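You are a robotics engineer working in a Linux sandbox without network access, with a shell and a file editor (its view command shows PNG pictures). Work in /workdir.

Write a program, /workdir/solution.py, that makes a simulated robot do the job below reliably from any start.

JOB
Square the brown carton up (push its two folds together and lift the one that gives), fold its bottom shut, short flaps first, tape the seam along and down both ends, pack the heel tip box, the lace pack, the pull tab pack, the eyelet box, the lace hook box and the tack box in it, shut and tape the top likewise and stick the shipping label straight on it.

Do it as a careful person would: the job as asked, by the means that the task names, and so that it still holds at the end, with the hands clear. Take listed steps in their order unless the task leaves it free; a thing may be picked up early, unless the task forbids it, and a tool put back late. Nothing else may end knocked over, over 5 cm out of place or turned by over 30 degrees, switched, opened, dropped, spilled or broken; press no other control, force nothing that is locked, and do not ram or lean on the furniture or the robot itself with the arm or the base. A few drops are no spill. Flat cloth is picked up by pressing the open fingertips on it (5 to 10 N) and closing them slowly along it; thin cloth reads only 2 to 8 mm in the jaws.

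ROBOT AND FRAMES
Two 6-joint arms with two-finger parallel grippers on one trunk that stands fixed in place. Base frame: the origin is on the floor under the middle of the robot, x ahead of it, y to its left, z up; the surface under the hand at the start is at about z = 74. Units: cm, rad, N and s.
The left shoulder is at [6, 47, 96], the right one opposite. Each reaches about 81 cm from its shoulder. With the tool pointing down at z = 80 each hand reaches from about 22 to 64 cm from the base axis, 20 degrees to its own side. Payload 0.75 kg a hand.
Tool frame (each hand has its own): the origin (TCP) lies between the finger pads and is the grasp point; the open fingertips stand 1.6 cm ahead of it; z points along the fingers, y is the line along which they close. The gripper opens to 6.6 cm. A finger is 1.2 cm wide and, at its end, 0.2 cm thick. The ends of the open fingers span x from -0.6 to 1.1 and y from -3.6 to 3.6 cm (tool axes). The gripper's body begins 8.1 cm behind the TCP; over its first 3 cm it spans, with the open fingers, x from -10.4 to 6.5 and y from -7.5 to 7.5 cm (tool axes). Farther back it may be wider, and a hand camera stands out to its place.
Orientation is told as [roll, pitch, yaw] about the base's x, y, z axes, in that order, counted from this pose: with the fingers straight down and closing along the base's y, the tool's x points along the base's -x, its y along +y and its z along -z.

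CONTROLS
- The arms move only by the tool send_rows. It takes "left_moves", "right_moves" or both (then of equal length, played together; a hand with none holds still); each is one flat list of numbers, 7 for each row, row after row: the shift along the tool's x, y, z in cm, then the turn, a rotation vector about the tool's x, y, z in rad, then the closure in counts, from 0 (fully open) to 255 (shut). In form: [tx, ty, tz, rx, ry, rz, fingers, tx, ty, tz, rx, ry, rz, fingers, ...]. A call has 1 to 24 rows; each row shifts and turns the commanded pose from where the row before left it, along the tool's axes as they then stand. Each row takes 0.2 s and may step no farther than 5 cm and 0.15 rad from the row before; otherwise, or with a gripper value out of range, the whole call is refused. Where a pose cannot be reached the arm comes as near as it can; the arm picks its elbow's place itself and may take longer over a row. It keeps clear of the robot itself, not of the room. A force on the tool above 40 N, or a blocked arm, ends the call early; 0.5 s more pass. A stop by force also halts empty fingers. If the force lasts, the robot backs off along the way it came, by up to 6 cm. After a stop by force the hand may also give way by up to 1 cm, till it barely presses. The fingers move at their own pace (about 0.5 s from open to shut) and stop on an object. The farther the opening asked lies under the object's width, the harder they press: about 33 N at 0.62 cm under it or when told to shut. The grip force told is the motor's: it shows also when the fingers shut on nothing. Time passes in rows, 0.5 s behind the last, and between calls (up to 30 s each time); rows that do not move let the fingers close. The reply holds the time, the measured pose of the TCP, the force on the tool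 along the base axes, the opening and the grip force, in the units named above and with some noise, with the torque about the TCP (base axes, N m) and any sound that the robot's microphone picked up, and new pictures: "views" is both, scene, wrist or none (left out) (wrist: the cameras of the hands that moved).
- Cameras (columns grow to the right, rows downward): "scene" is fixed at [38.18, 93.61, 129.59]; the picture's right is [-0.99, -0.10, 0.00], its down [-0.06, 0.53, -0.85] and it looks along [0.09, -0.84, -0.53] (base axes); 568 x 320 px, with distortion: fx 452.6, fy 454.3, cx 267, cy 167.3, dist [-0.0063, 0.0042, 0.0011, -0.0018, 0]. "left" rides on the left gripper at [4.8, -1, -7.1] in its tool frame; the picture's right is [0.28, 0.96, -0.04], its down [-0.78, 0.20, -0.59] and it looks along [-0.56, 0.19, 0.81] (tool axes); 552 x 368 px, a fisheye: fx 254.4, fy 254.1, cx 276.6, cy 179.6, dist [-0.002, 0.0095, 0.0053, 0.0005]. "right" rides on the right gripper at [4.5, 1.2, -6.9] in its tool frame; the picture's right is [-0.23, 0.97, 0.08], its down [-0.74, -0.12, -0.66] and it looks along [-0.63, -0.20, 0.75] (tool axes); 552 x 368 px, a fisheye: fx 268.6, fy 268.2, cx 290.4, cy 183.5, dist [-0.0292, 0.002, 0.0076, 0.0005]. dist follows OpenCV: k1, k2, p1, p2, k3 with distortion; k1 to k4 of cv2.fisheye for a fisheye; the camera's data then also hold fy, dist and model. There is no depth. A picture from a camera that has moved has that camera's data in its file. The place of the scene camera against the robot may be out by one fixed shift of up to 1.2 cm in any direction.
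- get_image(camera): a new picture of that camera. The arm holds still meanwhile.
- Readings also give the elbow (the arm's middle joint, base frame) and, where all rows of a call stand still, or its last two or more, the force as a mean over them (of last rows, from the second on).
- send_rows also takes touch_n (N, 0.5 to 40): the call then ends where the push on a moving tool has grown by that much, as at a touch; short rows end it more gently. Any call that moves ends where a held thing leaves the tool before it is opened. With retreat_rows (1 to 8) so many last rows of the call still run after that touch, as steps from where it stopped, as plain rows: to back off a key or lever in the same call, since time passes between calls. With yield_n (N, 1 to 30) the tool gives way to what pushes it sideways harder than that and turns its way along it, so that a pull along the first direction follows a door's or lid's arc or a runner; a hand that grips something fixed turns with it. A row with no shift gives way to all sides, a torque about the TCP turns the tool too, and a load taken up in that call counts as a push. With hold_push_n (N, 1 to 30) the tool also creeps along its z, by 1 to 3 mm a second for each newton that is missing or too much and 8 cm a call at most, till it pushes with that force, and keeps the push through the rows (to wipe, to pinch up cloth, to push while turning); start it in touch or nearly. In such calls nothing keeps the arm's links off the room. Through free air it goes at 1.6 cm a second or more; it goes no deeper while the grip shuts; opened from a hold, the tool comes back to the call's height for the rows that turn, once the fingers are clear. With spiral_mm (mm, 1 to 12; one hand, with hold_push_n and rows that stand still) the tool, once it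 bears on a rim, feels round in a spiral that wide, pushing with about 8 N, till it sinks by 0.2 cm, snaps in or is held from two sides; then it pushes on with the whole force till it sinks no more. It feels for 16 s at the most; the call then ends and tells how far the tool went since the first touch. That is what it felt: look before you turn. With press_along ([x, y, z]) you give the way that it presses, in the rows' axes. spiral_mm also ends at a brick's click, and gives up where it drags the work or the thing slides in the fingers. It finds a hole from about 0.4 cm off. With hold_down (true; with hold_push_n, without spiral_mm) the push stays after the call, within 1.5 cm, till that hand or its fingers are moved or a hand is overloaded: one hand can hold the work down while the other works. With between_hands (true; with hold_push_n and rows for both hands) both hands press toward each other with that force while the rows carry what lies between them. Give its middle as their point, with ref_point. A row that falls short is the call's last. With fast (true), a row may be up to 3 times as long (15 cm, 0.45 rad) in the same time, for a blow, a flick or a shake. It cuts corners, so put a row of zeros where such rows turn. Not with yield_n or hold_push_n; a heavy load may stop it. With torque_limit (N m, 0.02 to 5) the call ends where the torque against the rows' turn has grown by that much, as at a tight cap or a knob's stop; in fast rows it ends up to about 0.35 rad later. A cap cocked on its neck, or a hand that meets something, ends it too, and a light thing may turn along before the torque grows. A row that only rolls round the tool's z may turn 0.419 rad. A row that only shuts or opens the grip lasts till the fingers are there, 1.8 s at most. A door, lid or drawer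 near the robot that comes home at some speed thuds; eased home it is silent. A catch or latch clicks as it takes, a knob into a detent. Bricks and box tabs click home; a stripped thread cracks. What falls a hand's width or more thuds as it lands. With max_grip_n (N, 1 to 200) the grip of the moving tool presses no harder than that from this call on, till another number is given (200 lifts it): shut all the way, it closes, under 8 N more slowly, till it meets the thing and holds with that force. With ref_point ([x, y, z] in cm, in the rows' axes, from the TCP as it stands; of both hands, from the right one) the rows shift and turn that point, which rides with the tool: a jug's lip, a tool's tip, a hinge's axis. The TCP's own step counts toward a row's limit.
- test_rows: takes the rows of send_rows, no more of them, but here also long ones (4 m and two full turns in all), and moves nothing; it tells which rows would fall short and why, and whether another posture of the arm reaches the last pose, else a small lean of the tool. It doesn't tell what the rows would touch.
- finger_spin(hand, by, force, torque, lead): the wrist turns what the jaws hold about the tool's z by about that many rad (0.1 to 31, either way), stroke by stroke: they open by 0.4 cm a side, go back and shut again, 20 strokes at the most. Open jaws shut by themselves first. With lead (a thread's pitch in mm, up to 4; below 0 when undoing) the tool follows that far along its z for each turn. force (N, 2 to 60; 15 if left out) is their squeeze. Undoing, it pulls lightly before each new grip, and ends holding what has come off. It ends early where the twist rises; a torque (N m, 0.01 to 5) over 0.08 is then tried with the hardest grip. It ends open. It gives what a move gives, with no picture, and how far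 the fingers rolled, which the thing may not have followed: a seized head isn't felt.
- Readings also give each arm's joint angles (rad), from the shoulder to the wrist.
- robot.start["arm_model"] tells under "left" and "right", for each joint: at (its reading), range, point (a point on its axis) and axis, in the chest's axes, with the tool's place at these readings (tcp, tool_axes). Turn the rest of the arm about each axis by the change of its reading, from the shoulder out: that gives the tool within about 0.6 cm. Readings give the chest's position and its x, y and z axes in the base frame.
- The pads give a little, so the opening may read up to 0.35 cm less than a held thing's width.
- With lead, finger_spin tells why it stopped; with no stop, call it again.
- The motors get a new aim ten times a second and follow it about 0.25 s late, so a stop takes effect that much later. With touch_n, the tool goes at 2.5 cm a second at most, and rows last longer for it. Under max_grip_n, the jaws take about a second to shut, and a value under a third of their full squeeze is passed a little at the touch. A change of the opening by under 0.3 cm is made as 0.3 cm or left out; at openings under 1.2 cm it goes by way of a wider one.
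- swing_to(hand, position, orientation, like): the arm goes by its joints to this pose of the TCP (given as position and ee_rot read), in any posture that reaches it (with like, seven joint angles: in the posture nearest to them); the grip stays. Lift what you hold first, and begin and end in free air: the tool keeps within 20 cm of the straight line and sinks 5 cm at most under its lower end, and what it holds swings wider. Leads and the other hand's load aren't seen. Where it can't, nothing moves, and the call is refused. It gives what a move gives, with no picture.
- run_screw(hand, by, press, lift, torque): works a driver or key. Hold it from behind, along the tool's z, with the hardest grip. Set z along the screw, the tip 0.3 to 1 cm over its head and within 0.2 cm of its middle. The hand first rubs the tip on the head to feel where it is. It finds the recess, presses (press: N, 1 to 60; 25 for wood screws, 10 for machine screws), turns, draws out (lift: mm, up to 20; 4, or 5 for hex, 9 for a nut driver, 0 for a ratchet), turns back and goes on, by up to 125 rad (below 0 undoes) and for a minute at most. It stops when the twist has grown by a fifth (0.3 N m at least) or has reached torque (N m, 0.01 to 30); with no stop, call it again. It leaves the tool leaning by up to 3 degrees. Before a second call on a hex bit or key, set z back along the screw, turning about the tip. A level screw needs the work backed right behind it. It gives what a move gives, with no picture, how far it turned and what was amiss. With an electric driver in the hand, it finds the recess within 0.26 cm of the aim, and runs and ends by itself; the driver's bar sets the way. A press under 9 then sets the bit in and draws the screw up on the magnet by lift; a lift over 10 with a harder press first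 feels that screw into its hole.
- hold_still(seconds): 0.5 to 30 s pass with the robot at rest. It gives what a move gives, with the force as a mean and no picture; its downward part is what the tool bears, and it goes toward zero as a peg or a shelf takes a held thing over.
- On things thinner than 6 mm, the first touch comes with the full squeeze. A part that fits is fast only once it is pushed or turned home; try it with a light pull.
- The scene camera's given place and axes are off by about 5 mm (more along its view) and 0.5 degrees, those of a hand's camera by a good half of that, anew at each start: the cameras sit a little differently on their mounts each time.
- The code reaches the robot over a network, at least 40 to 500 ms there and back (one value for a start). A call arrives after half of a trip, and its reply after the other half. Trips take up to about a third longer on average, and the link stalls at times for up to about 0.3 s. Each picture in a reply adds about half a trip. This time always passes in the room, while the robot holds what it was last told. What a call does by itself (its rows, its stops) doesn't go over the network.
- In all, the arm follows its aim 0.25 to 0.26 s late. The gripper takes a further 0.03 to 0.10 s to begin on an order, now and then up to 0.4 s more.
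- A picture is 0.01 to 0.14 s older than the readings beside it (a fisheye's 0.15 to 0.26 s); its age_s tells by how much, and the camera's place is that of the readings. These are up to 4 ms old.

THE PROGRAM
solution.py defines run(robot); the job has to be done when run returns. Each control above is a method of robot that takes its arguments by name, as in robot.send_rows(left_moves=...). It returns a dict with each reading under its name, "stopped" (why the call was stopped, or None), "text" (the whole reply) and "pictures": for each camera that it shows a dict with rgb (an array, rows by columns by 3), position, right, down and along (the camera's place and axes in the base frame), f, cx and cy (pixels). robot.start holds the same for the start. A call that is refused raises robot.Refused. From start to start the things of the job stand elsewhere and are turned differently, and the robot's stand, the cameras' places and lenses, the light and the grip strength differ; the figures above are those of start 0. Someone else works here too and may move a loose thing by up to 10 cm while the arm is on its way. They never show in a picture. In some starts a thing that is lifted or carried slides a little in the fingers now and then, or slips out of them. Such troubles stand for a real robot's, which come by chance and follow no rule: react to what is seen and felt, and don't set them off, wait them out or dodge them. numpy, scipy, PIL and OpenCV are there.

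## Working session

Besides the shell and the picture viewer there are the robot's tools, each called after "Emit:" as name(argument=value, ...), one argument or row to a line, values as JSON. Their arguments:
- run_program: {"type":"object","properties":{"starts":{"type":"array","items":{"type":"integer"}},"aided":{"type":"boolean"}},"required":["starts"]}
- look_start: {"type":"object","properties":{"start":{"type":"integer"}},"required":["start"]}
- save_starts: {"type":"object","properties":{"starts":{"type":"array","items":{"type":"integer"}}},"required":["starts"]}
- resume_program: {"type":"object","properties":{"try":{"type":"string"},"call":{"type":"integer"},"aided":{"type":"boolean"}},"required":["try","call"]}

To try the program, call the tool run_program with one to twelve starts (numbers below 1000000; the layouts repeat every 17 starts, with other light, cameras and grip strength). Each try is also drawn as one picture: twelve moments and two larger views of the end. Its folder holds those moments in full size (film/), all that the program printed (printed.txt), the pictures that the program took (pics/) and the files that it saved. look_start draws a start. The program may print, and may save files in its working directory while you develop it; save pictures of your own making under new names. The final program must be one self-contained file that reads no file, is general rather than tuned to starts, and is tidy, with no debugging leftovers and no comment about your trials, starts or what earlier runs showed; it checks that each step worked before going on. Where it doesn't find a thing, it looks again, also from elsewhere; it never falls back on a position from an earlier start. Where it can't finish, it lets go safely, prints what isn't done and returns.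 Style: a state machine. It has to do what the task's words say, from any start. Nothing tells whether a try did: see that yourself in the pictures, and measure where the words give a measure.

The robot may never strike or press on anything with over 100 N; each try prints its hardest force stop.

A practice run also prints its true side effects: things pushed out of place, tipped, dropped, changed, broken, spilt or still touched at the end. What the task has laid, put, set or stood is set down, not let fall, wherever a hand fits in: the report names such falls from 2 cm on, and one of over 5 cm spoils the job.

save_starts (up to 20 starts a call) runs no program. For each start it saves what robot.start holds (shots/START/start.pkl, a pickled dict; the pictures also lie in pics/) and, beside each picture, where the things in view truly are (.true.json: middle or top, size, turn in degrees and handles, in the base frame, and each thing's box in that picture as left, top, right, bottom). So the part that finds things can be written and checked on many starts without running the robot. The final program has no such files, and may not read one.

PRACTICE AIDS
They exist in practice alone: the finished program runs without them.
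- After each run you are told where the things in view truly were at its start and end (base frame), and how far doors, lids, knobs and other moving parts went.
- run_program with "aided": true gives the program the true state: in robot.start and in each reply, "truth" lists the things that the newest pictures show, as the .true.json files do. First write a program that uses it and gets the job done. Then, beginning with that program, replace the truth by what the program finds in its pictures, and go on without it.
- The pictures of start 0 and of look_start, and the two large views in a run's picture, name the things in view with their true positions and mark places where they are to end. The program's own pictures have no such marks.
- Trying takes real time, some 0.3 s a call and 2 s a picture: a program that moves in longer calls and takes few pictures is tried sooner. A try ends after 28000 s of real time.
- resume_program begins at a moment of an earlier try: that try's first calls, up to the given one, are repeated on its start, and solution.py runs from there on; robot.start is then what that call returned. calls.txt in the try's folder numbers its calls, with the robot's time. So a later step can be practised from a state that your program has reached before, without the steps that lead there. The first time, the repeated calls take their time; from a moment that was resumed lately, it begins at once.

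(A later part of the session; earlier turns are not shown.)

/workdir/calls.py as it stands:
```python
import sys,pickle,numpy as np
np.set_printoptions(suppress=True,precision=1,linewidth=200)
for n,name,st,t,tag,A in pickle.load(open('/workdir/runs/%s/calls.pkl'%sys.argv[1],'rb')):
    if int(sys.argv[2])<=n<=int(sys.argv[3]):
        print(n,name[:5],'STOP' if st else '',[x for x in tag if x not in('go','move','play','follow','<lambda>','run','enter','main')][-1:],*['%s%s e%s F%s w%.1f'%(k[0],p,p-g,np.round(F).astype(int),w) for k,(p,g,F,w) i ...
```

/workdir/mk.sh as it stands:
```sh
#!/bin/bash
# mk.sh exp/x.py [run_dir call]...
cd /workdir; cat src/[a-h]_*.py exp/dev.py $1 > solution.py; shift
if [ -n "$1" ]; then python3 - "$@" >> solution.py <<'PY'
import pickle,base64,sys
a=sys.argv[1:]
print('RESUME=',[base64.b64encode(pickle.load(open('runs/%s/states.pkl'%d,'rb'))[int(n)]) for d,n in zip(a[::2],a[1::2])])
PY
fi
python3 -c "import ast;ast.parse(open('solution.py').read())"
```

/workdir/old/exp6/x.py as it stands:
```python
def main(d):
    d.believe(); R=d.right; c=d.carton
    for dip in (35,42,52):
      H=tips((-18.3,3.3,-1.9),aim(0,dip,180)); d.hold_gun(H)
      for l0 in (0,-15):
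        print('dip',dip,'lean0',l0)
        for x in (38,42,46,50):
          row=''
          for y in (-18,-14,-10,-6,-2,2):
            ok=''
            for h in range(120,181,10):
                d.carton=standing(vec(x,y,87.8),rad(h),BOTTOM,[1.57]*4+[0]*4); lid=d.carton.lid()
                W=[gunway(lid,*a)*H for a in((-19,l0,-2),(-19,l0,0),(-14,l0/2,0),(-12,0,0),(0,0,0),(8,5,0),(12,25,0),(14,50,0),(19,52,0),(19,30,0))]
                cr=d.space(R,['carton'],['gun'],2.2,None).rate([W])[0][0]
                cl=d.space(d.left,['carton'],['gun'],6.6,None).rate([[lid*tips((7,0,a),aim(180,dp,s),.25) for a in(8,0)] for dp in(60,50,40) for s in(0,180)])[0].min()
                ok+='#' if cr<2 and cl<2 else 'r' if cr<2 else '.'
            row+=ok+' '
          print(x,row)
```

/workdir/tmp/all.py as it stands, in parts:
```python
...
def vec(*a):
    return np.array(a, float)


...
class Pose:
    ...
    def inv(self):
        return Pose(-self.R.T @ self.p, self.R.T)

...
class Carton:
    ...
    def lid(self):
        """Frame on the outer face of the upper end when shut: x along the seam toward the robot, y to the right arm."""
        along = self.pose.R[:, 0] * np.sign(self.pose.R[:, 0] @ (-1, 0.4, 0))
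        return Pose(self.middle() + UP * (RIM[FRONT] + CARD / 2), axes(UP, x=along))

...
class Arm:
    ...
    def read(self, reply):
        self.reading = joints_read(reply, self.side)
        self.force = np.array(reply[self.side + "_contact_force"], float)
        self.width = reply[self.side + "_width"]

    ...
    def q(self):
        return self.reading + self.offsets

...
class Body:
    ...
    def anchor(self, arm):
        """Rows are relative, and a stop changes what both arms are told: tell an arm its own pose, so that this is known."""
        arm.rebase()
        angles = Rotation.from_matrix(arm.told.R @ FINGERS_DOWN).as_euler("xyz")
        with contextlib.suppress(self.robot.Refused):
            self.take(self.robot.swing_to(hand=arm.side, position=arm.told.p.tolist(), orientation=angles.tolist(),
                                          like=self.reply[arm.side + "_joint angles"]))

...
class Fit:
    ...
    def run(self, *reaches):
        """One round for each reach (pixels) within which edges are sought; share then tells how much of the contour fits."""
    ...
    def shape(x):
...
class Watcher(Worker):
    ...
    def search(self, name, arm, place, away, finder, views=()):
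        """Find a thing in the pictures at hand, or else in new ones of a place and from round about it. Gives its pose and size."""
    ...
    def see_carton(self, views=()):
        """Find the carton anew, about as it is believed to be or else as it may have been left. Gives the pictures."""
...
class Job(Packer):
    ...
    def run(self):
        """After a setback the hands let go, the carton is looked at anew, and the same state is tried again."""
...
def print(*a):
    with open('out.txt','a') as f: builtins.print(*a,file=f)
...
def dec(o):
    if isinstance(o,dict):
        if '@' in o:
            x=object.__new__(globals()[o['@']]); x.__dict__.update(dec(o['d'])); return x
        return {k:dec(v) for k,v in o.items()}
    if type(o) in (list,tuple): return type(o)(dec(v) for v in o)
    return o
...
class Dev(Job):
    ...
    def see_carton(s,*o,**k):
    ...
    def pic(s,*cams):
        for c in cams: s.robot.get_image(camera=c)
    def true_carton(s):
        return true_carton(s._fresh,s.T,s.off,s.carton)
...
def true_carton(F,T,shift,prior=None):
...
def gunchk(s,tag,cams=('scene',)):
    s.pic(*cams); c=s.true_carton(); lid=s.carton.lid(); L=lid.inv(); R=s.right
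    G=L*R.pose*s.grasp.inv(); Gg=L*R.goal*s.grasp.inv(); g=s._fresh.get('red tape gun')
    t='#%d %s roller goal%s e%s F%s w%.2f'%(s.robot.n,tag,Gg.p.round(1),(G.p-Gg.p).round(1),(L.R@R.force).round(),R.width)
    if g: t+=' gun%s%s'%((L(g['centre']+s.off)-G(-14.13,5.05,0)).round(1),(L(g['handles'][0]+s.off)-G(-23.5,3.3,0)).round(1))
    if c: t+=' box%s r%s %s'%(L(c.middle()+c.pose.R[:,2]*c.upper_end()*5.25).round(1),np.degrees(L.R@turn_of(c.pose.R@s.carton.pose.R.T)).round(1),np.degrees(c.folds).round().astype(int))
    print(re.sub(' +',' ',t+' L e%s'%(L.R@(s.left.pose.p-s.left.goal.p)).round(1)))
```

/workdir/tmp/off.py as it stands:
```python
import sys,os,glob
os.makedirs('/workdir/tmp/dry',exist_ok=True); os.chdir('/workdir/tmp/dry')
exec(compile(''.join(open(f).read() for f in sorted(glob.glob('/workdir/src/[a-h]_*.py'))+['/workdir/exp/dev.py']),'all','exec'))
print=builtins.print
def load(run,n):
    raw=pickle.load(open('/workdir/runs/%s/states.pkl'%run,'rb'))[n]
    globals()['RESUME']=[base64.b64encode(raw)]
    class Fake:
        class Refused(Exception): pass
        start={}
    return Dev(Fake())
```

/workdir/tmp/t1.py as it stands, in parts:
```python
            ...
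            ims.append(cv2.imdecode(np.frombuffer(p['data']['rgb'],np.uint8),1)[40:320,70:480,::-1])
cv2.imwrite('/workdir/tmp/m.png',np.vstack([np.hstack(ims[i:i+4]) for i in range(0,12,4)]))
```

```bash
cd /workdir && ls runs/106_start329/pics | grep png | sed 's/.png//;s/_scene/s/;s/_left/l/;s/_right/r/' | tr '\n' ' '; echo; echo; ls runs/106_start324/pics | grep png | sed 's/.png//;s/_scene/s/;s/_left/l/;s/_right/r/' | tr '\n' ' '; echo; sed -n '/^== shut_long_flaps #3/,/^== tape/p' runs/107_start323/out.txt | cut -c1-150 | head -30
```

```text
000l 000r 000s 005l 006r 007s 010l 011r 014l 015r 019l 021l 025l 030l 032l 035l 039l 044l 051r 053r 056r 058r 062r 065r 067r 070r 075l 077l 080l 085s 096l 097r 098s 100s 118l 119r 120s 123s 133l 134r 135s 137s 145l 146r 147s 149s 155l 156r 157s 161s 169l 170r 171s 174s 179l 180r 182s 184r 186r 197l 199l 204s 250l 251r 252s 258l 259r 260s 262r 264r 274l 277l 281s 327l 328r 329s 331l 332r 335s 342l 343r 344s 347s 357l 358r 359s 361l 363l 368s 375l 376s 378l 380l 386s 395l 396s 398l 400l 406s 412l 413s 415l 417l 422s 428l 429s 431l 433l 440s 447l 448s 450l 452l 460s 468l 469s 474s 479l 480r 481s 484s 491l 492r 493s 497s 505l 506r 507s 510s 516l 517r 518s 520r 522r 531l 533l 537s 579l 580r 581s 583l 584r 586s 592l 593r 594s 596r 602r 610r 611s 615s 631l 632r 633s 635r 646l 647r 648s 650r 

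000l 000r 000s 005l 006r 007s 010l 011r 014l 015r 019l 021l 024l 029l 033l 038l 040l 043l 047r 050r 054r 058r 060r 064r 067r 069r 074l 077l 079l 083s 095l 096r 097s 099s 120l 121r 122s 124s 133l 134r 135s 137s 145l 146r 148s 150s 156l 157r 158s 162s 171l 172r 173s 175s 181l 182r 183s 185r 188r 198l 200l 205s 255l 256r 257s 259l 260r 263s 269l 270r 271s 274s 282l 283r 284s 286l 288l 293s 299l 300s 302l 304l 310s 317l 318s 320l 322l 328s 335l 336s 338l 340l 346s 352l 353s 355l 357l 363s 369l 370s 372l 374l 379s 386l 387s 390s 398l 399r 400s 403s 408l 409r 410s 413s 422l 423r 424s 427s 436l 437r 438s 441s 447l 448r 449s 451r 453r 462l 464l 468s 512l 513r 514s 516l 517r 523l 524r 525s 527r 529r 538l 540l 544s 588l 589r 590s 592l 593r 595r 597r 605r 606s 611s 625l 626r 627s 629r 643l 644r 645s 647r 
== shut_long_flaps #368 t995 real1044 cpu148
   site 24 1.675067411294402
   #368 begin tuck cost 2.7 choice 2 ['l', 'r']
   carton share 0.83
       meant (36.2 7.6 79.5) yaw -90.4 up 1.00 corner 89.8 [ 1 87 52 87]
       seen  (40.9 7.3 79.5) yaw -76.3 up 1.00 corner 89.8 [ 0 70  1 71]
!! #383 shut_long_flaps the long flap has not gone over the short ones [('shut_long_flaps', 2271), ('check', 1191)]
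   #383 at l tip[ 28.2  18.3 102.5] e[0.11 0.05 0.16] F[  9. -11.   4.] w6.57
   #383 at r tip[ 24.5  -0.  102.4] e[-0.11 -0.1   0.34] F[-1.  0. -9.] w6.57
   carton share 0.76
       seen  (40.9 7.4 79.5) yaw -76.5 up 1.00 corner 89.7 [ 0 69  2 71]
== shut_long_flaps #391 t1064 real1127 cpu167
   site 25 1.7147379151907525
   shift to [ 39.29  12.12 -77.69]
   #392 begin shift cost 0.2 choice 105 ['l']
   carton share 0.84
       seen  (39.5 11.9 79.5) yaw -79.5 up 1.00 corner 89.8 [ 0 69  0 71]
   #405 begin tuck cost 1.6 choice 2 ['l', 'r']
   carton share 0.85
       seen  (39.8 11.7 79.5) yaw -76.0 up 1.00 corner 89.8 [ 0 86 52 88]
   site 34 2.087301682717373
   shift to [ 39.59 -10.84 -19.45]
   #421 begin shift cost 0.4 choice 4 ['l']
   carton share 0.87
       seen  (40.2 -10.6 79.5) yaw -19.8 up 1.00 corner 89.7 [ 0 87 50 89]
   #433 begin fold_long cost 1.3 choice 33 ['l', 'r']
   carton share 0.86
       seen  (40.3 -10.2 79.5) yaw -18.3 up 1.00 corner 89.7 [51 86 51 88]
== tape #444 t1236 real1319 cpu211
```

```bash
cd /workdir && cat > tmp/fm.py <<'E'
import sys,cv2,numpy as np
cols=int(sys.argv[1]); sc=float(sys.argv[2]); ims=[]
for a in sys.argv[3:]:
    d,ns=a.split(':'); r,s=d.split('/')
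    for n in ns.split(','):
        im=cv2.imread('runs/%s_start%s/pics/%03d_%s.png'%(r,s,int(n[:-1]),{'l':'left','r':'right','s':'scene'}[n[-1]]))
        c=np.zeros((368,568,3),np.uint8); im=im[:368,:568]; c[:im.shape[0],:im.shape[1]]=im
        c=cv2.resize(c,None,fx=sc,fy=sc,interpolation=cv2.INTER_AREA); cv2.putText(c,s+' '+n,(3,14),0,0.5,(0,255,255),1); ims.append(c)
while len(ims)%cols: ims.append(ims[0]*0)
cv2.imwrite('tmp/m.png',np.vstack([np.hstack(ims[i:i+cols]) for i in range(0,len(ims),cols)]))
E
python3 tmp/fm.py 3 0.75 106/329:250l,251r,252s 106/324:512l,513r,516l,517r,588l,589r; python3 calls.py 107_start323 369 380 | cut -c1-200
```

```text
369 send_  ['arrives'] l[40.1  7.8 95.8] e[0.2 0.2 0.1] F[-16  17  -6] w6.6 r[23.   0.7 90.6] e[-0.2 -0.2  0.1] F[1 3 4] w0.0
371 send_  ['tuck'] l[40.1  7.6 82.6] e[0.1 0.  0.6] F[ 3 -1  9] w5.5 r[23.   0.7 90.6] e[-0.2 -0.2  0.1] F[1 2 5] w0.0
372 send_  ['settle'] l[39.9  7.7 81.5] e[-0.   0.1 -0.6] F[-7  8  2] w5.6 r[23.   0.7 90.6] e[-0.2 -0.2  0.1] F[1 2 5] w0.0
373 send_  ['settle'] l[39.9  7.8 81.4] e[-0.1  0.2 -0.6] F[  1   2 -10] w5.6 r[23.   0.7 90.6] e[-0.2 -0.2  0.1] F[1 2 4] w0.0
374 send_  ['settle'] l[40.1  7.4 82.8] e[ 0.1 -0.2  0.8] F[ 7 -6 -1] w5.5 r[23.   0.7 90.6] e[-0.2 -0.2  0.1] F[1 1 5] w0.0
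375 send_  ['tuck'] l[42.   8.2 84.1] e[2.  0.7 2. ] F[12  2  1] w5.9 r[29.3  2.9 84.5] e[-4.   2.1  1.1] F[-23   4  21] w0.0
376 hold_  ['shut_long_flaps'] l[42.   8.2 84.1] e[2.  0.7 2. ] F[11  2  1] w5.9 r[29.2  2.9 84.4] e[-4.   2.1  1. ] F[-24   4  20] w0.0
377 send_  ['tuck'] l[39.9  7.4 95.9] e[-0.1 -0.1  0.2] F[ 0  0 -8] w6.6 r[32.3  1.5 84.4] e[-0.9  0.7  1. ] F[-5  2 13] w0.0
378 send_  ['tuck'] l[39.9  7.4 96. ] e[-0.1 -0.1  0.2] F[ 1  0 -9] w6.6 r[27.9  0.7 92. ] e[-0.2 -0.1  0.2] F[ 3 14 -5] w0.0
379 send_  ['arrives'] l[ 28.2  18.3 102.5] e[0.1 0.  0.2] F[ 10 -11   5] w6.6 r[27.8  0.7 92. ] e[-0.2 -0.1  0.2] F[ 3 15 -3] w0.0
380 send_  ['arrives'] l[ 28.2  18.3 102.5] e[0.1 0.  0.2] F[  9 -11   4] w6.6 r[ 24.5  -0.  102.4] e[-0.1 -0.1  0.3] F[-1  0 -9] w6.6
```

View /workdir/tmp/m.png

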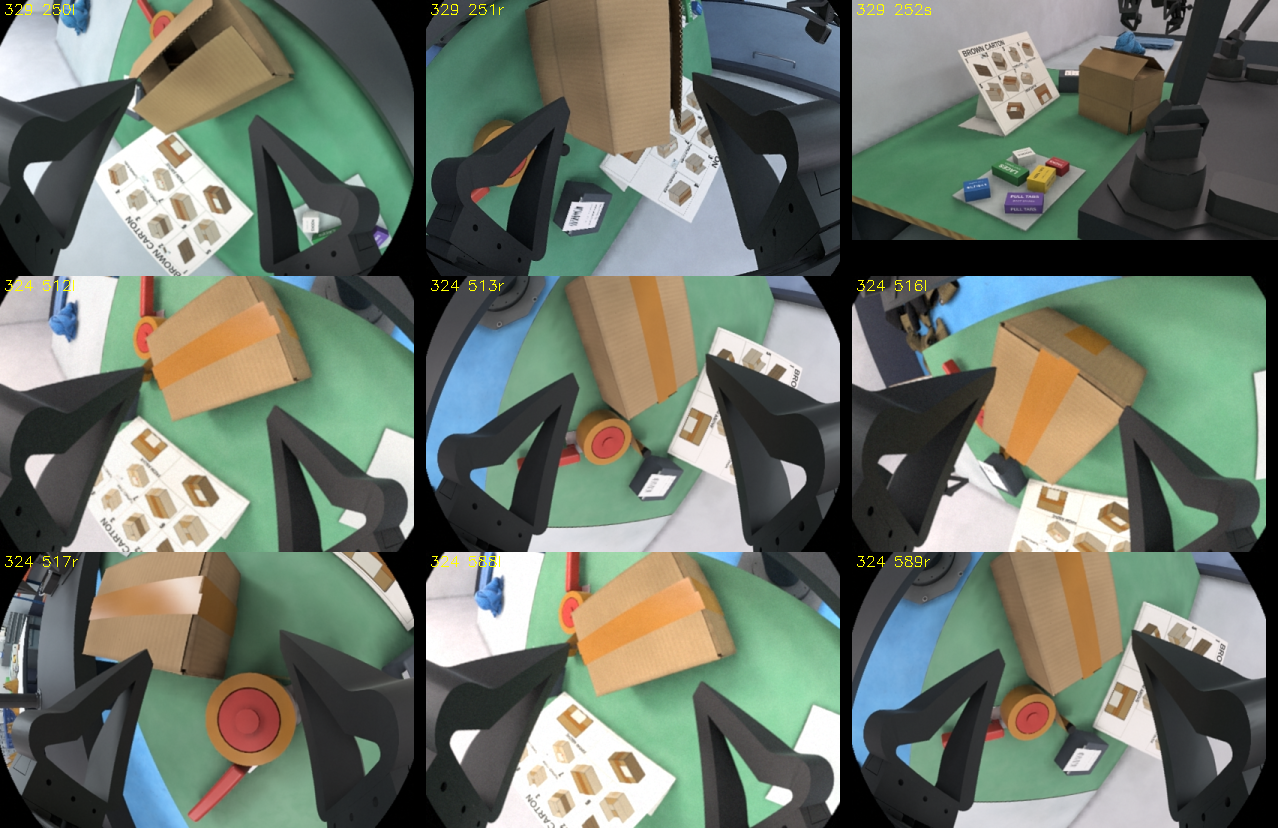

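```bash
cd /workdir && cat > tmp/cn.py <<'E'
import sys,os
d='runs/'+sys.argv[1]; pics=sorted(f[:-4] for f in os.listdir(d+'/pics') if f.endswith('png') and not f.startswith('000'))
calls=[l.split() for l in open(d+'/calls.txt') if 'get_image' in l]
for p,c in zip(pics,calls):
    if p[:3] in sys.argv[2:]: print(p,c)
E
python3 tmp/cn.py 106_start324 449; python3 tmp/cn.py 106_start329 182
cat > exp/tp4.py <<'E'
def main(d):
    for a in d.arms.values(): a.read(d.reply); d.anchor(a)
    d.pic('scene','left','right'); d.carton=d.true_carton() or d.carton; d.doubts=[]; d.see_carton()
    n=[0]
    def until():
        n[0]+=1; return n[0]>1
    d.until=until
    roll=d.roll
    def r(*st):
        roll(*st); gunchk(d,'%.1f/%.1f'%(st[-1][0],st[-1][2]))
    Dev.roll=lambda s,*st: r(*st)
    d.TRIES=1
    d.give_up=lambda:None
    d.snap=lambda:None
    d.run()
E
./mk.sh exp/tp4.py 107_start324 419 107_start329 155
```

```text
449_scene ['413', '1062.3', 's', 'get_image']
182_scene ['154', '410.7', 's', 'get_image']
```

Emit:
resume_program(
  try="106_start329",
  call=154,
  aided=true,
)

```text
start 329: the program ran to its end; ended at 575 s after 92 calls; force stops 0; side effects: none; picture: runs/112_start329/film.png
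truly, at the start (base frame, cm): brown carton middle [34.5, 18.2, 73.8], turned -72.0 degrees; heel tip box middle [35.0, 46.7, 75.9], turned -81.0 degrees; brown carton inside top [30.3, 16.8, 82.5], turned -72.0 degrees; lace pack middle [43.7, 48.0, 75.6], turned -6.0 degrees; pull tab pack middle [33.4, 55.6, 75.4], turned -150.0 degrees; eyelet box middle [45.6, 57.7, 75.6], turned 49.0 degrees; lace hook box middle [45.3, 40.2, 75.6], turned 60.0 degrees; tack box middle [35.0, 39.5, 75.6], turned -3.0 degrees; shipping label middle [64.0, -24.4, 81.2], turned -61.0 degrees; brown carton back bottom flap middle [30.7, -0.8, 74.8], turned to 0.0 degrees (shut 90.0, open 0.0); brown carton back wall middle [39.7, 2.0, 74.8], turned to 178.0 degrees (shut 90.0, open 0.0); spares board middle [39.6, 48.1, 74.0], turned -1.0 degrees; brown carton left top flap middle [42.0, 24.3, 74.5], turned to 0.0 degrees (shut 90.0, open 0.0); brown carton left wall middle [33.4, 21.5, 74.5], turned to 2.0 degrees (shut 90.0, open 0.0); brown carton front bottom flap middle [25.6, 15.3, 73.8], turned to 0.0 degrees (shut 90.0, open 0.0); brown carton front top flap middle [43.4, 21.0, 73.8], turned to 0.0 degrees (shut 90.0, open 0.0)
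truly, at the end (base frame, cm): brown carton middle [33.3, -11.4, 87.3], turned -18.0 degrees; heel tip box middle [35.0, 46.7, 75.9], turned -81.0 degrees; lace pack middle [43.7, 48.0, 75.6], turned -6.0 degrees; pull tab pack middle [33.4, 55.6, 75.4], turned -150.0 degrees; eyelet box middle [45.6, 57.7, 75.6], turned 49.0 degrees; lace hook box middle [45.3, 40.2, 75.6], turned 60.0 degrees; tack box middle [35.0, 39.5, 75.6], turned -3.0 degrees; shipping label middle [64.0, -24.4, 81.2], turned -61.0 degrees; brown carton front bottom flap middle [34.4, -8.1, 95.0], turned to 52.9 degrees (shut 90.0, open 0.0); brown carton back bottom flap middle [37.1, 2.0, 94.9], turned to 53.4 degrees (shut 90.0, open 0.0); brown carton left bottom flap middle [28.3, -0.4, 92.1], turned to 88.9 degrees (shut 90.0, open 0.0); brown carton left wall middle [24.2, 0.8, 87.3], turned to 92.1 degrees (shut 90.0, open 0.0); brown carton back wall middle [38.2, 5.3, 87.3], turned to 87.9 degrees (shut 90.0, open 0.0); brown carton right bottom flap middle [43.2, -5.7, 92.1], turned to 88.9 degrees (shut 90.0, open 0.0); brown carton front top flap middle [33.3, -11.4, 77.9], turned to 0.1 degrees (shut 90.0, open 0.0); red tape gun middle [39.6, -30.0, 76.6], turned 77.0 degrees
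truly, parts that move: brown carton back bottom flap turns from 90 (shut) to 0 (open) degrees: 0 at the start, 0 to 90.3 on the way, 53.4 at the end; brown carton back wall turns from 90 (shut) to 0 (open) degrees: 178 at the start, 47.4 to 178 on the way, 87.9 at the end; brown carton left top flap turns from 90 (shut) to 0 (open) degrees: 0 at the start, 0 to 0 on the way, 0 at the end; brown carton left wall turns from 90 (shut) to 0 (open) degrees: 2 at the start, 2 to 132.6 on the way, 92.1 at the end; brown carton front bottom flap turns from 90 (shut) to 0 (open) degrees: 0 at the start, -0.6 to 90.3 on the way, 52.9 at the end; brown carton front top flap turns from 90 (shut) to 0 (open) degrees: 0 at the start, 0 to 3 on the way, 0.1 at the end; brown carton left bottom flap turns from 90 (shut) to 0 (open) degrees: 0 at the start, -0.3 to 141.6 on the way, 88.9 at the end; brown carton back top flap turns from 90 (shut) to 0 (open) degrees: 0 at the start, -5.1 to 1 on the way, -5.1 at the end
```

Emit:
resume_program(
  try="106_start324",
  call=413,
  aided=true,
)

```text
start 324: the program ran to its end; ended at 1228 s after 98 calls; force stops 1, the hardest at 43 N; side effects: none; picture: runs/113_start324/film.png
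truly, at the start (base frame, cm): brown carton middle [43.6, 16.3, 74.9], turned -77.0 degrees; heel tip box middle [27.8, 41.4, 77.2], turned 5.0 degrees; brown carton inside top [39.3, 15.4, 83.6], turned -77.0 degrees; lace pack middle [24.3, 47.4, 76.5], turned 6.0 degrees; pull tab pack middle [37.9, 46.7, 76.4], turned 49.0 degrees; eyelet box middle [41.0, 39.3, 76.9], turned 146.0 degrees; lace hook box middle [33.0, 53.5, 76.9], turned -70.0 degrees; tack box middle [32.1, 34.1, 76.8], turned 155.0 degrees; shipping label middle [73.0, -24.3, 82.3], turned -78.0 degrees; brown carton back bottom flap middle [38.2, -2.3, 75.9], turned to 0.0 degrees (shut 90.0, open 0.0); brown carton right bottom flap middle [39.3, -5.6, 75.2], turned to -0.0 degrees (shut 90.0, open 0.0); brown carton front bottom flap middle [34.5, 14.3, 74.9], turned to 0.0 degrees (shut 90.0, open 0.0); spares board middle [32.5, 44.2, 75.0], turned 30.0 degrees; brown carton left bottom flap middle [34.1, 17.8, 75.6], turned to 0.0 degrees (shut 90.0, open 0.0); brown carton back wall middle [47.3, -0.2, 75.9], turned to 178.0 degrees (shut 90.0, open 0.0); brown carton left wall middle [42.8, 19.8, 75.6], turned to 2.0 degrees (shut 90.0, open 0.0)
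truly, at the end (base frame, cm): brown carton middle [44.3, 7.5, 80.0], turned -29.0 degrees; shipping label middle [73.0, -24.3, 82.3], turned -78.0 degrees; brown carton left top flap middle [33.5, 3.7, 84.7], turned to 90.0 degrees (shut 90.0, open 0.0); brown carton right top flap middle [47.1, -4.1, 84.7], turned to 90.0 degrees (shut 90.0, open 0.0); red tape gun middle [48.8, -22.9, 77.7], turned 39.0 degrees; brown carton right wall middle [51.0, -6.1, 80.0], turned to 88.3 degrees (shut 90.0, open 0.0); brown carton left wall middle [29.6, 5.6, 80.0], turned to 88.3 degrees (shut 90.0, open 0.0); brown carton front top flap middle [42.2, 3.7, 85.1], turned to 90.3 degrees (shut 90.0, open 0.0); brown carton back top flap middle [38.4, -4.2, 85.1], turned to 90.2 degrees (shut 90.0, open 0.0); brown carton back wall middle [36.3, -7.9, 80.0], turned to 91.7 degrees (shut 90.0, open 0.0); label feeder middle [75.6, -23.8, 78.5], turned -78.0 degrees; carton leaflet middle [78.4, 7.6, 88.0], turned -70.0 degrees; spares board middle [32.5, 44.2, 75.0], turned 30.0 degrees
truly, parts that move: brown carton back bottom flap turns from 90 (shut) to 0 (open) degrees: 0 at the start, 0 to 90.3 on the way, 90 at the end; brown carton right bottom flap turns from 90 (shut) to 0 (open) degrees: -0 at the start, -0 to 144.9 on the way, 89.7 at the end; brown carton front bottom flap turns from 90 (shut) to 0 (open) degrees: 0 at the start, -3 to 90.3 on the way, 90 at the end; brown carton left bottom flap turns from 90 (shut) to 0 (open) degrees: 0 at the start, -0.1 to 141.7 on the way, 89.7 at the end; brown carton back wall turns from 90 (shut) to 0 (open) degrees: 178 at the start, 48 to 178 on the way, 91.7 at the end; brown carton left wall turns from 90 (shut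) to 0 (open) degrees: 2 at the start, 2 to 132 on the way, 88.3 at the end; brown carton left top flap turns from 90 (shut) to 0 (open) degrees: 0 at the start, 0 to 117.5 on the way, 90 at the end; brown carton front top flap turns from 90 (shut) to 0 (open) degrees: 0 at the start, -0.7 to 90.6 on the way, 90.3 at the end
```

```bash
cd /workdir && for f in runs/11[23]_*/out.txt; do grep -E "^#|TXT|tape|!!|FAIL|pressed" $f | sed 's/roller goal//;s/ F\[[^]]*\]//;s/ L e.*//;s/   TXT [0-9]* heard://' | cut -c1-170 | head -42; done
```

```text
== tape #164 t416 real9 cpu3
   search tape gun 0.8955223880597015 [ 46.8  -15.68  76.54]
   confirm tape gun 0.8360655737704918 [-0.11  0.02 -0.  ] 0.0006540632404010704
   #178 begin run_tape cost 1.5 choice 0.7301591812430109 ['l', 'r']
   pressed [(24, np.float64(2.2))]
#189 -20.0/2.0 [-11.6 0. -5.6] e[-1.2 0.3 -0.3] w2.18 gun[-0.5 -0.9 0.1][-0.2 -0.3 -0. ] box[-0.1 0.1 -0. ] r[-0. -0. 0.4] [88 88 90 90 3 0 0 0]
#191 -20.0/3.1 [-10.5 0. -5.6] e[-1.6 0.5 -0.3] w2.21 gun[-0.6 -0.9 0.1][-0. -0.3 0. ] box[-0.1 0.1 -0. ] r[-0. -0. 0.4] [88 88 90 90 3 0 0 0]
#193 -20.0/3.7 [-9.9 0. -5.6] e[-2. 0.3 -0.2] w2.24 gun[-0.6 -0.9 0.1][ 0.1 -0.3 -0.1] box[-0.1 0.1 -0. ] r[-0. -0. 0.4] [88 88 90 90 3 0 0 0]
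 rip
#195 -17.5/3.7 [-9.9 0. -3.1] e[-1.9 0.5 -0.1] w2.24 gun[-0.7 -0.9 0.1][ 0.1 -0.4 -0.2] box[-0.1 0.1 -0. ] r[-0. -0. 0.4] [88 88 90 90 3 0 0 0]
 rip
#197 -15.0/3.7 [-9.9 0. -0.6] e[-1.9 0.6 -0.4] w2.24 gun[-0.6 -1. 0.2][ 0.2 -0.3 -0.1] box[-0.1 0.1 -0. ] r[-0. -0. 0.4] [88 88 90 90 3 0 0 0]
#199 -11.0/-0.3 [-11. 0. 1.5] e[ 0.1 -0.2 -0.2] w2.17 gun[-0.5 -0.9 0.1][-0.4 -0.2 -0.1] box[-0.1 0.1 -0. ] r[-0. -0. 0.4] [88 88 90 90 3 0 0 0]
#201 -11.0/2.0 [-11. 0.5 -0.8] e[ 0. -0.7 2. ] w2.17 gun[-0.4 -1. -0. ][-0.4 -0.3 -0.1] box[-0.1 0.1 -0. ] r[-0. -0. 0.4] [88 88 90 90 3 0 0 0]
#203 -8.0/2.0 [-8. 0.5 -0.8] e[-0.6 -0.7 2. ] w2.17 gun[-0.4 -0.9 0.1][-0.4 -0.3 0. ] box[-0.1 0.1 -0. ] r[-0. -0. 0.4] [89 88 90 90 3 0 0 0]
 snap
#205 0.0/2.0 [ 0. 0.5 -0.8] e[-0.3 -0.7 2.1] w2.17 gun[-0.4 -0.9 0. ][-0.3 -0.2 -0.1] box[-0.1 0.1 -0. ] r[-0. -0. 0.4] [89 88 90 90 3 0 0 0]
   pressed [(25, np.float64(2.5))]
#216 6.0/2.0 [ 6. 0.5 -0.8] e[-0.6 -0.8 2. ] w2.17 gun[-0.3 -0.8 0. ][-0.4 -0.2 -0.1] box[-0.1 0.7 -0.1] r[ 0. -0.2 0.5] [53 90 90 90 3 0 -5 0]
#218 11.0/2.0 [11. 0.5 -0.8] e[-0.4 -0.5 2. ] w2.17 gun[-0.5 -0.7 0.1][-0.5 -0.1 -0. ] box[-0.1 0.7 -0.1] r[ 0. -0.1 0.5] [53 90 90 90 3 0 -5 0]
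#221 15.2/-0.5 [14.1 0. -0.8] e[0. 0.1 0. ] w2.17 gun[-0.5 -0.7 0.2][-0.6 -0. 0.2] box[-0.1 0.7 -0.1] r[ 0. -0.1 0.5] [53 90 90 90 3 0 -5 0]
#223 15.2/2.0 [11.6 0. -0.8] e[ 1.5 -0.2 -0.6] w2.21 gun[-0.4 -0.6 -0.2][-0.7 0. 0.3] box[-0.3 0.7 -0. ] r[-0.1 -0. 0.9] [53 90 90 90 3 0 -5 0]
#225 15.2/2.4 [11.2 0. -0.8] e[ 1.5 -0.2 -0.8] w2.26 gun[-0.5 -0.7 -0.2][-0.9 0.1 0.5] box[-0.4 0.6 0. ] r[0.1 0. 0.9] [53 90 90 90 3 0 -5 0]
#227 15.2/2.8 [10.8 0. -0.8] e[ 1.4 -0.2 -0.9] w2.29 gun[-0.5 -0.7 -0.4][-0.9 0.1 0.5] box[-0.7 0.6 0. ] r[ 0.2 -0. 1. ] [53 90 90 90 3 0 -5 0]
#229 15.2/3.2 [10.3 0. -0.8] e[ 1.7 -0.2 -1. ] w2.29 gun[-0.5 -0.7 -0.3][-1. -0. 0.5] box[-1. 0.5 0. ] r[ 0.1 -0. 1.3] [53 90 90 90 3 0 -5 0]
#231 17.3/3.2 [10.3 0. -2.9] e[ 1.7 -0.3 -0.7] w2.29 gun[-0.5 -0.8 -0.4][-1. 0. 0.5] box[-1. 0.5 0. ] r[ 0.1 -0. 1.4] [53 90 90 90 3 0 -5 0]
#233 19.5/3.2 [10.3 0. -5.1] e[ 1.7 -0.3 -0.7] w2.30 gun[-0.5 -0.7 -0.3][-1. 0. 0.5] box[-1. 0.5 0. ] r[ 0.1 -0. 1.4] [53 90 90 90 3 0 -5 0]
#235 19.5/2.2 [11.3 0. -5.1] e[ 1.6 -0.3 0.2] w2.30 gun[-0.3 -0.4 -0.3][-1. -0.2 0.2] box[-1. 0.5 0. ] r[ 0.1 -0. 1.4] [53 90 90 90 3 0 -5 0]
#237 14.0/-4.0 [17.4 0. 1.5] e[-0.1 0.1 -0.1] w2.22 gun[-0.4 -0.7 -0.2][-0.8 0. 0.1] box[-1. 0.5 0. ] r[ 0.1 -0. 1.3] [53 90 90 90 3 0 -5 0]
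!! #247 tape the tape does not hold the flaps [('tape', 2286), ('check', 1191)]
== tape #428 t1067 real9 cpu3
   search tape gun 0.8914728682170543 [ 62.65 -18.28  77.7 ]
   confirm tape gun 0.7678571428571429 [-0.35  0.02 -0.03] 0.00398707175804236
   #442 begin run_tape cost 1.9 choice 0.9102828617331368 ['l', 'r']
   pressed [(26, np.float64(2.3))]
 rip
#454 -20.0/2.0 [-11.6 0. -5.6] e[-1.5 0.3 -0.4] w2.21 gun[-0.4 0.1 -0.2][-0.2 0.1 -0.3] box[-0.2 -0. 0. ] r[-0.1 0. 0.1] [90 90 90 90 90 90 90 90]
#456 -20.0/2.7 [-10.9 0. -5.6] e[-1.7 0.3 -0.4] w2.27 gun[-0.5 0.1 -0.2][-0. 0.1 -0.3] box[-0.2 -0. 0. ] r[-0.1 0. 0.1] [90 90 90 90 90 90 90 90]
#458 -20.0/3.2 [-10.4 0. -5.6] e[-1.9 0.3 -0.3] w2.27 gun[-0.5 0. -0.2][ 0.2 0.1 -0.4] box[-0.2 -0. 0. ] r[-0.1 0. 0.1] [90 90 90 90 90 90 90 90]
 rip, snap, rip
#460 -17.5/3.2 [-10.4 0. -3.1] e[-1.7 0.5 -0.3] w2.30 gun[-0.5 0.1 -0.1][ 0.2 0.1 -0.2] box[-0.2 -0. 0. ] r[-0.1 0. 0.1] [90 90 90 90 90 90 90 90]
 rip
#462 -17.5/3.7 [-9.9 0. -3.1] e[-1.9 0.5 -0.1] w2.32 gun[-0.6 0. -0.1][ 0.3 0.1 -0.4] box[-0.2 -0. 0. ] r[-0.1 0. 0.1] [90 90 90 90 90 90 90 90]
 rip
#464 -15.0/3.7 [-9.9 0. -0.6] e[-1.9 0.5 0.2] w2.32 gun[-0.6 0. -0.1][ 0.3 0.1 -0.4] box[-0.2 -0. 0. ] r[-0.1 0. 0.1] [90 90 90 90 90 90 90 90]
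#466 -11.0/-0.3 [-11. 0. 1.5] e[-0.1 -0.2 0.1] w2.19 gun[-0.4 0.1 -0.3][-0.3 0.1 -0.4] box[-0.2 -0. 0. ] r[-0.1 0. 0.1] [90 90 90 90 90 90 90 90]
 rip
#468 -11.0/2.0 [-11. 0.5 -0.8] e[-0.2 -0.9 2.4] w2.19 gun[-0.3 0.1 -0.3][-0.4 0.1 -0.4] box[-0.2 -0. 0. ] r[0. 0. 0.1] [90 90 90 90 90 90 90 90]
 rip
#470 -8.0/2.0 [-8. 0.5 -0.8] e[-0.6 -0.8 2.4] w2.19 gun[-0.2 0.2 -0.4][-0.3 -0. -0.4] box[-0.2 -0. 0. ] r[0. 0. 0.1] [90 90 90 90 90 90 90 90]
 rip, rip
#472 0.0/2.0 [ 0. 0.5 -0.8] e[-0.4 -0.7 2.3] w2.19 gun[-0.2 0.2 -0.3][-0.2 0.1 -0.3] box[-0.2 -0. 0. ] r[-0. 0. 0.1] [90 90 90 90 90 90 90 90]
   pressed [(26, np.float64(2.2))]
 rip, rip
#482 6.0/2.0 [ 6. 0.5 -0.8] e[-0.2 -1. 2.4] w2.19 gun[-0.3 0.3 -0.3][-0.3 0.1 -0.3] box[-0.2 -0. 0. ] r[-0.1 0. 0.2] [90 90 90 90 90 90 90 90]
 rip, rip
#484 11.0/2.0 [11. 0.5 -0.8] e[-1. -1.3 2.3] w2.19 gun[-0.3 0.5 -0.3][-0.3 -0. -0.4] box[-0.2 -0. 0. ] r[-0. 0. 0.2] [90 90 90 90 90 90 90 90]
 rip
#487 15.2/-0.5 [14.1 0. -0.8] e[-0. 0.2 -0.7] w2.19 gun[-0.4 0.6 -0. ][-0.6 0.1 0. ] box[-0.2 -0. 0. ] r[-0.1 0. 0.2] [90 90 90 90 90 90 90 90]
#492 15.2/2.0 [11.6 0. -0.8] e[ 1.5 0.2 -0.8] w2.27 gun[-0.6 0.6 -0.3][-1. 0.1 0.4] box[-0.2 -0. 0. ] r[-0.1 0. 0.1] [90 90 90 90 90 90 90 90]
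#494 15.2/2.4 [11.2 0. -0.8] e[ 1.3 0.1 -1. ] w2.35 gun[-0.5 0.7 -0.5][-1.1 0.1 0.5] box[-0.2 -0. 0. ] r[-0.1 0. 0. ] [90 90 90 90 90 90 90 90]
#496 15.2/3.0 [10.6 0. -0.8] e[ 1.8 0.1 -0.8] w2.38 gun[-0.5 0.8 -0.6][-1.1 0.1 0.5] box[-0.3 -0. 0. ] r[-0.1 -0. 0.1] [90 90 90 90 90 90 90 90]
#498 17.3/3.0 [10.6 0. -2.9] e[ 1.7 -0. -0.4] w2.38 gun[-0.5 0.7 -0.6][-1.1 0. 0.6] box[-0.3 -0. 0. ] r[-0.1 -0. -0.1] [90 90 90 90 90 90 90 90]
#500 19.5/3.0 [10.6 0. -5.1] e[ 1.7 -0.1 -0.4] w2.38 gun[-0.5 0.7 -0.6][-1.1 0. 0.5] box[-0.3 -0. 0. ] r[-0.1 0. -0.1] [90 90 90 90 90 90 90 90]
 snap
#502 19.5/2.0 [11.6 0. -5.1] e[ 1.6 -0.6 0.8] w2.38 gun[-0.2 0.7 -0.8][-1.2 -0. -0. ] box[-0.3 0. 0. ] r[-0.1 -0. -0.1] [90 90 90 90 90 90 90 90]
#504 14.0/-4.0 [17.4 0. 1.5] e[-0.1 0.2 0.1] w2.32 gun[-0.4 0.4 -0.7][-1.3 0.5 -0. ] box[-0.3 0. 0. ] r[-0.1 -0. -0.1] [90 90 90 90 90 90 90 90]
   tape [1.0, 1.0, 0.041666666666666664]
!! #517 tape the tape does not run along the seam and down both ends [('tape', 2290), ('check', 1191)]
```

```bash
cd /workdir && grep -h -A1 "grasp \[" runs/11[23]_*/out.txt runs/107_start329/out.txt; cat > tmp/tilt.py <<'E'
exec(open('/workdir/tmp/off.py').read())
for k,run in enumerate(sys.argv[1:]):
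    P=pickle.load(open('/workdir/runs/%s/pics.pkl'%run,'rb')); txt=open('/workdir/runs/%s/out.txt'%run).read()
    print(run); first=k==0
    for p in P:
        if 'gunchk' not in p['tag']: continue
        g=[t for t in p['truth'] if t['name']=='red tape gun']
        if not g: continue
        g=g[0]
        if first: print(g); first=False
        a=dec(p['arms'])['right']; L=dec(p['carton']).lid().inv(); G=L*a.pose*dec(p['grasp']).inv()
        v=L.R@(np.array(g['centre'])-g['handles'][0]); vb=G.R@vec(9.37,1.75,0)
        h=re.search(r'TXT %d heard: (.*)'%(p['n']-1),txt)
        print(p['n'],G.p.round(1),'axle believed',np.degrees(G.R[[0,2],2]).round(1),'side true %.1f believed %.1f'%(np.degrees(v[1]/9.37),np.degrees(vb[1]/9.37)),'q',a.q[3:].round(1),h[1] if h else '')
E
python3 tmp/tilt.py 112_start329 113_start324
```

```text
   grasp [ 40.3  -17.03  -1.73  -0.17  -0.02  -0.  ] 0.8851351351351351
       TRUE gun [ 0.02 -0.14  0.14] [ 0.07 -0.26  0.27]
--
   grasp [ 40.99 -16.5   -1.83  -0.13  -0.    -0.  ] 0.8767123287671232
       TRUE gun [ 0.35 -0.14  0.37] [ 0.38 -0.18  0.41]
--
   grasp [ 37.74 -17.01  -1.34  -0.14  -0.02  -0.01] 0.891156462585034
       TRUE gun [ 0.02 -0.14  0.12] [ 0.06 -0.27  0.21]
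--
   grasp [ 35.52 -17.13  -1.09  -0.11  -0.02  -0.  ] 0.863013698630137
       TRUE gun [ 0.   -0.08  0.09] [ 0.12 -0.19  0.05]
112_start329
{'name': 'red tape gun', 'centre': [52.2, -8.0, 101.0], 'size': [30.7, 12.5, 5.8], 'yaw': 27.0, 'tilt': 93, 'foot_top_z': [85.2, 116.8], 'handles': [[49.9, -7.8, 110.2]]}
189 [-12.8   0.3  -5.9] axle believed [0.1 0.4] side true -3.6 believed 0.4 q [ 0.4  1.  -0.8] 
191 [-12.1   0.5  -6. ] axle believed [-0.1  0.5] side true -3.3 believed 0.5 q [ 0.5  1.  -0.8] 
193 [-12.    0.3  -5.8] axle believed [0.1 0. ] side true -3.8 believed 0.0 q [ 0.5  1.  -0.8] 
195 [-11.8   0.5  -3.2] axle believed [-0.1  0.3] side true -3.3 believed 0.2 q [ 0.4  1.1 -0.7] rip
197 [-11.8   0.6  -1. ] axle believed [0.2 0.7] side true -3.6 believed 0.8 q [ 0.4  1.1 -0.7] rip
199 [-10.9  -0.2   1.3] axle believed [ 0.3 -0. ] side true -4.1 believed 0.1 q [ 0.2  1.  -0.6] 
201 [-11.   -0.2   1.2] axle believed [-0.1 -2.4] side true -6.2 believed -2.2 q [ 0.2  0.9 -0.6] 
203 [-8.6 -0.2  1.2] axle believed [-0.1 -2.6] side true -6.4 believed -2.5 q [ 0.2  0.9 -0.6] 
205 [-0.3 -0.2  1.3] axle believed [ 0.5 -2.7] side true -6.8 believed -2.5 q [ 0.2  0.9 -0.4] snap
216 [ 5.4 -0.3  1.2] axle believed [ 0.1 -2.8] side true -6.6 believed -2.7 q [ 0.1  0.9 -0.3] 
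218 [10.6 -0.   1.2] axle believed [-0.  -2.5] side true -6.3 believed -2.4 q [-0.2  0.9  0. ] 
221 [14.1  0.1 -0.8] axle believed [ 0.5 -0.1] side true -3.6 believed 0.4 q [-1.1  1.3  0.5] 
223 [13.1 -0.2 -1.5] axle believed [-0.3 -0.8] side true -4.2 believed -0.6 q [-1.2  1.2  0.6] 
225 [12.7 -0.2 -1.7] axle believed [-0.6 -0.8] side true -5.9 believed -0.9 q [-1.2  1.2  0.6] 
227 [12.2 -0.2 -1.7] axle believed [-0.3 -1.1] side true -5.3 believed -0.7 q [-1.2  1.2  0.6] 
229 [12.1 -0.2 -1.8] axle believed [-0.6 -1.1] side true -5.3 believed -1.0 q [-1.2  1.2  0.6] 
231 [12.  -0.3 -3.6] axle believed [-0.6 -1.5] side true -5.9 believed -1.1 q [-1.2  1.2  0.6] 
233 [12.  -0.3 -5.8] axle believed [-0.4 -1.6] side true -5.3 believed -1.0 q [-1.3  1.2  0.7] 
235 [12.9 -0.3 -4.9] axle believed [-0.4 -1.4] side true -2.6 believed -1.3 q [-0.8  0.9  0.5] 
237 [17.2  0.1  1.4] axle believed [0.2 0.1] side true -4.4 believed 0.2 q [-0.7  1.2  0.4] 
113_start324
454 [-13.1   0.3  -6. ] axle believed [-1.1  0.3] side true -0.0 believed 0.1 q [ 0.4  0.8 -0.7] rip
456 [-12.5   0.3  -6. ] axle believed [-0.8  0.1] side true -0.3 believed -0.0 q [ 0.4  0.8 -0.7] 
458 [-12.2   0.3  -5.9] axle believed [-0.8  0. ] side true -0.6 believed -0.1 q [ 0.5  0.8 -0.7] 
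460 [-12.    0.5  -3.4] axle believed [-0.7  0.2] side true -0.1 believed 0.0 q [ 0.4  0.8 -0.7] rip, snap, rip
462 [-11.8   0.5  -3.2] axle believed [-0.7  0. ] side true -0.4 believed -0.1 q [ 0.4  0.8 -0.7] rip
464 [-11.7   0.5  -0.4] axle believed [-0.8  0.1] side true -0.5 believed -0.1 q [ 0.3  0.9 -0.6] rip
466 [-11.1  -0.2   1.6] axle believed [ 0.1 -0.4] side true -0.7 believed -0.3 q [ 0.   0.8 -0.4] 
468 [-11.2  -0.4   1.6] axle believed [-0.1 -2.5] side true -2.1 believed -2.4 q [ 0.1  0.7 -0.4] rip
470 [-8.6 -0.3  1.6] axle believed [ 0.  -2.9] side true -1.7 believed -2.7 q [ 0.1  0.7 -0.4] rip
472 [-0.4 -0.2  1.5] axle believed [ 0.2 -2.6] side true -2.0 believed -2.5 q [ 0.1  0.7 -0.3] rip, rip
482 [ 5.8 -0.5  1.6] axle believed [ 0.1 -3.4] side true -2.6 believed -3.3 q [-0.1  0.7 -0. ] rip, rip
484 [10.  -0.8  1.5] axle believed [-0.5 -3.2] side true -0.0 believed -3.2 q [-0.4  0.7  0.2] rip, rip
487 [14.1  0.2 -1.5] axle believed [0.5 0. ] side true 3.4 believed 0.5 q [-1.1  1.3  0.6] 
492 [13.1  0.2 -1.7] axle believed [-0.6 -0.3] side true 2.4 believed -0.7 q [-1.2  1.2  0.6] 
494 [12.5  0.1 -1.8] axle believed [-0.8 -0.5] side true 2.7 believed -1.0 q [-1.2  1.2  0.6] 
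496 [12.3  0.1 -1.6] axle believed [-0.8 -0.6] side true 3.2 believed -1.0 q [-1.2  1.2  0.6] 
498 [12.3 -0.  -3.4] axle believed [-0.7 -1. ] side true 3.2 believed -1.1 q [-1.2  1.2  0.7] 
500 [12.3 -0.1 -5.5] axle believed [-0.5 -1.2] side true 3.2 believed -1.0 q [-1.2  1.2  0.7] 
502 [13.1 -0.6 -4.3] axle believed [-1.  -1.7] side true 2.6 believed -2.0 q [-0.9  0.9  0.6] snap
504 [17.3  0.2  1.6] axle believed [0. 0.] side true -0.5 believed 0.0 q [-0.8  1.1  0.5] 
```

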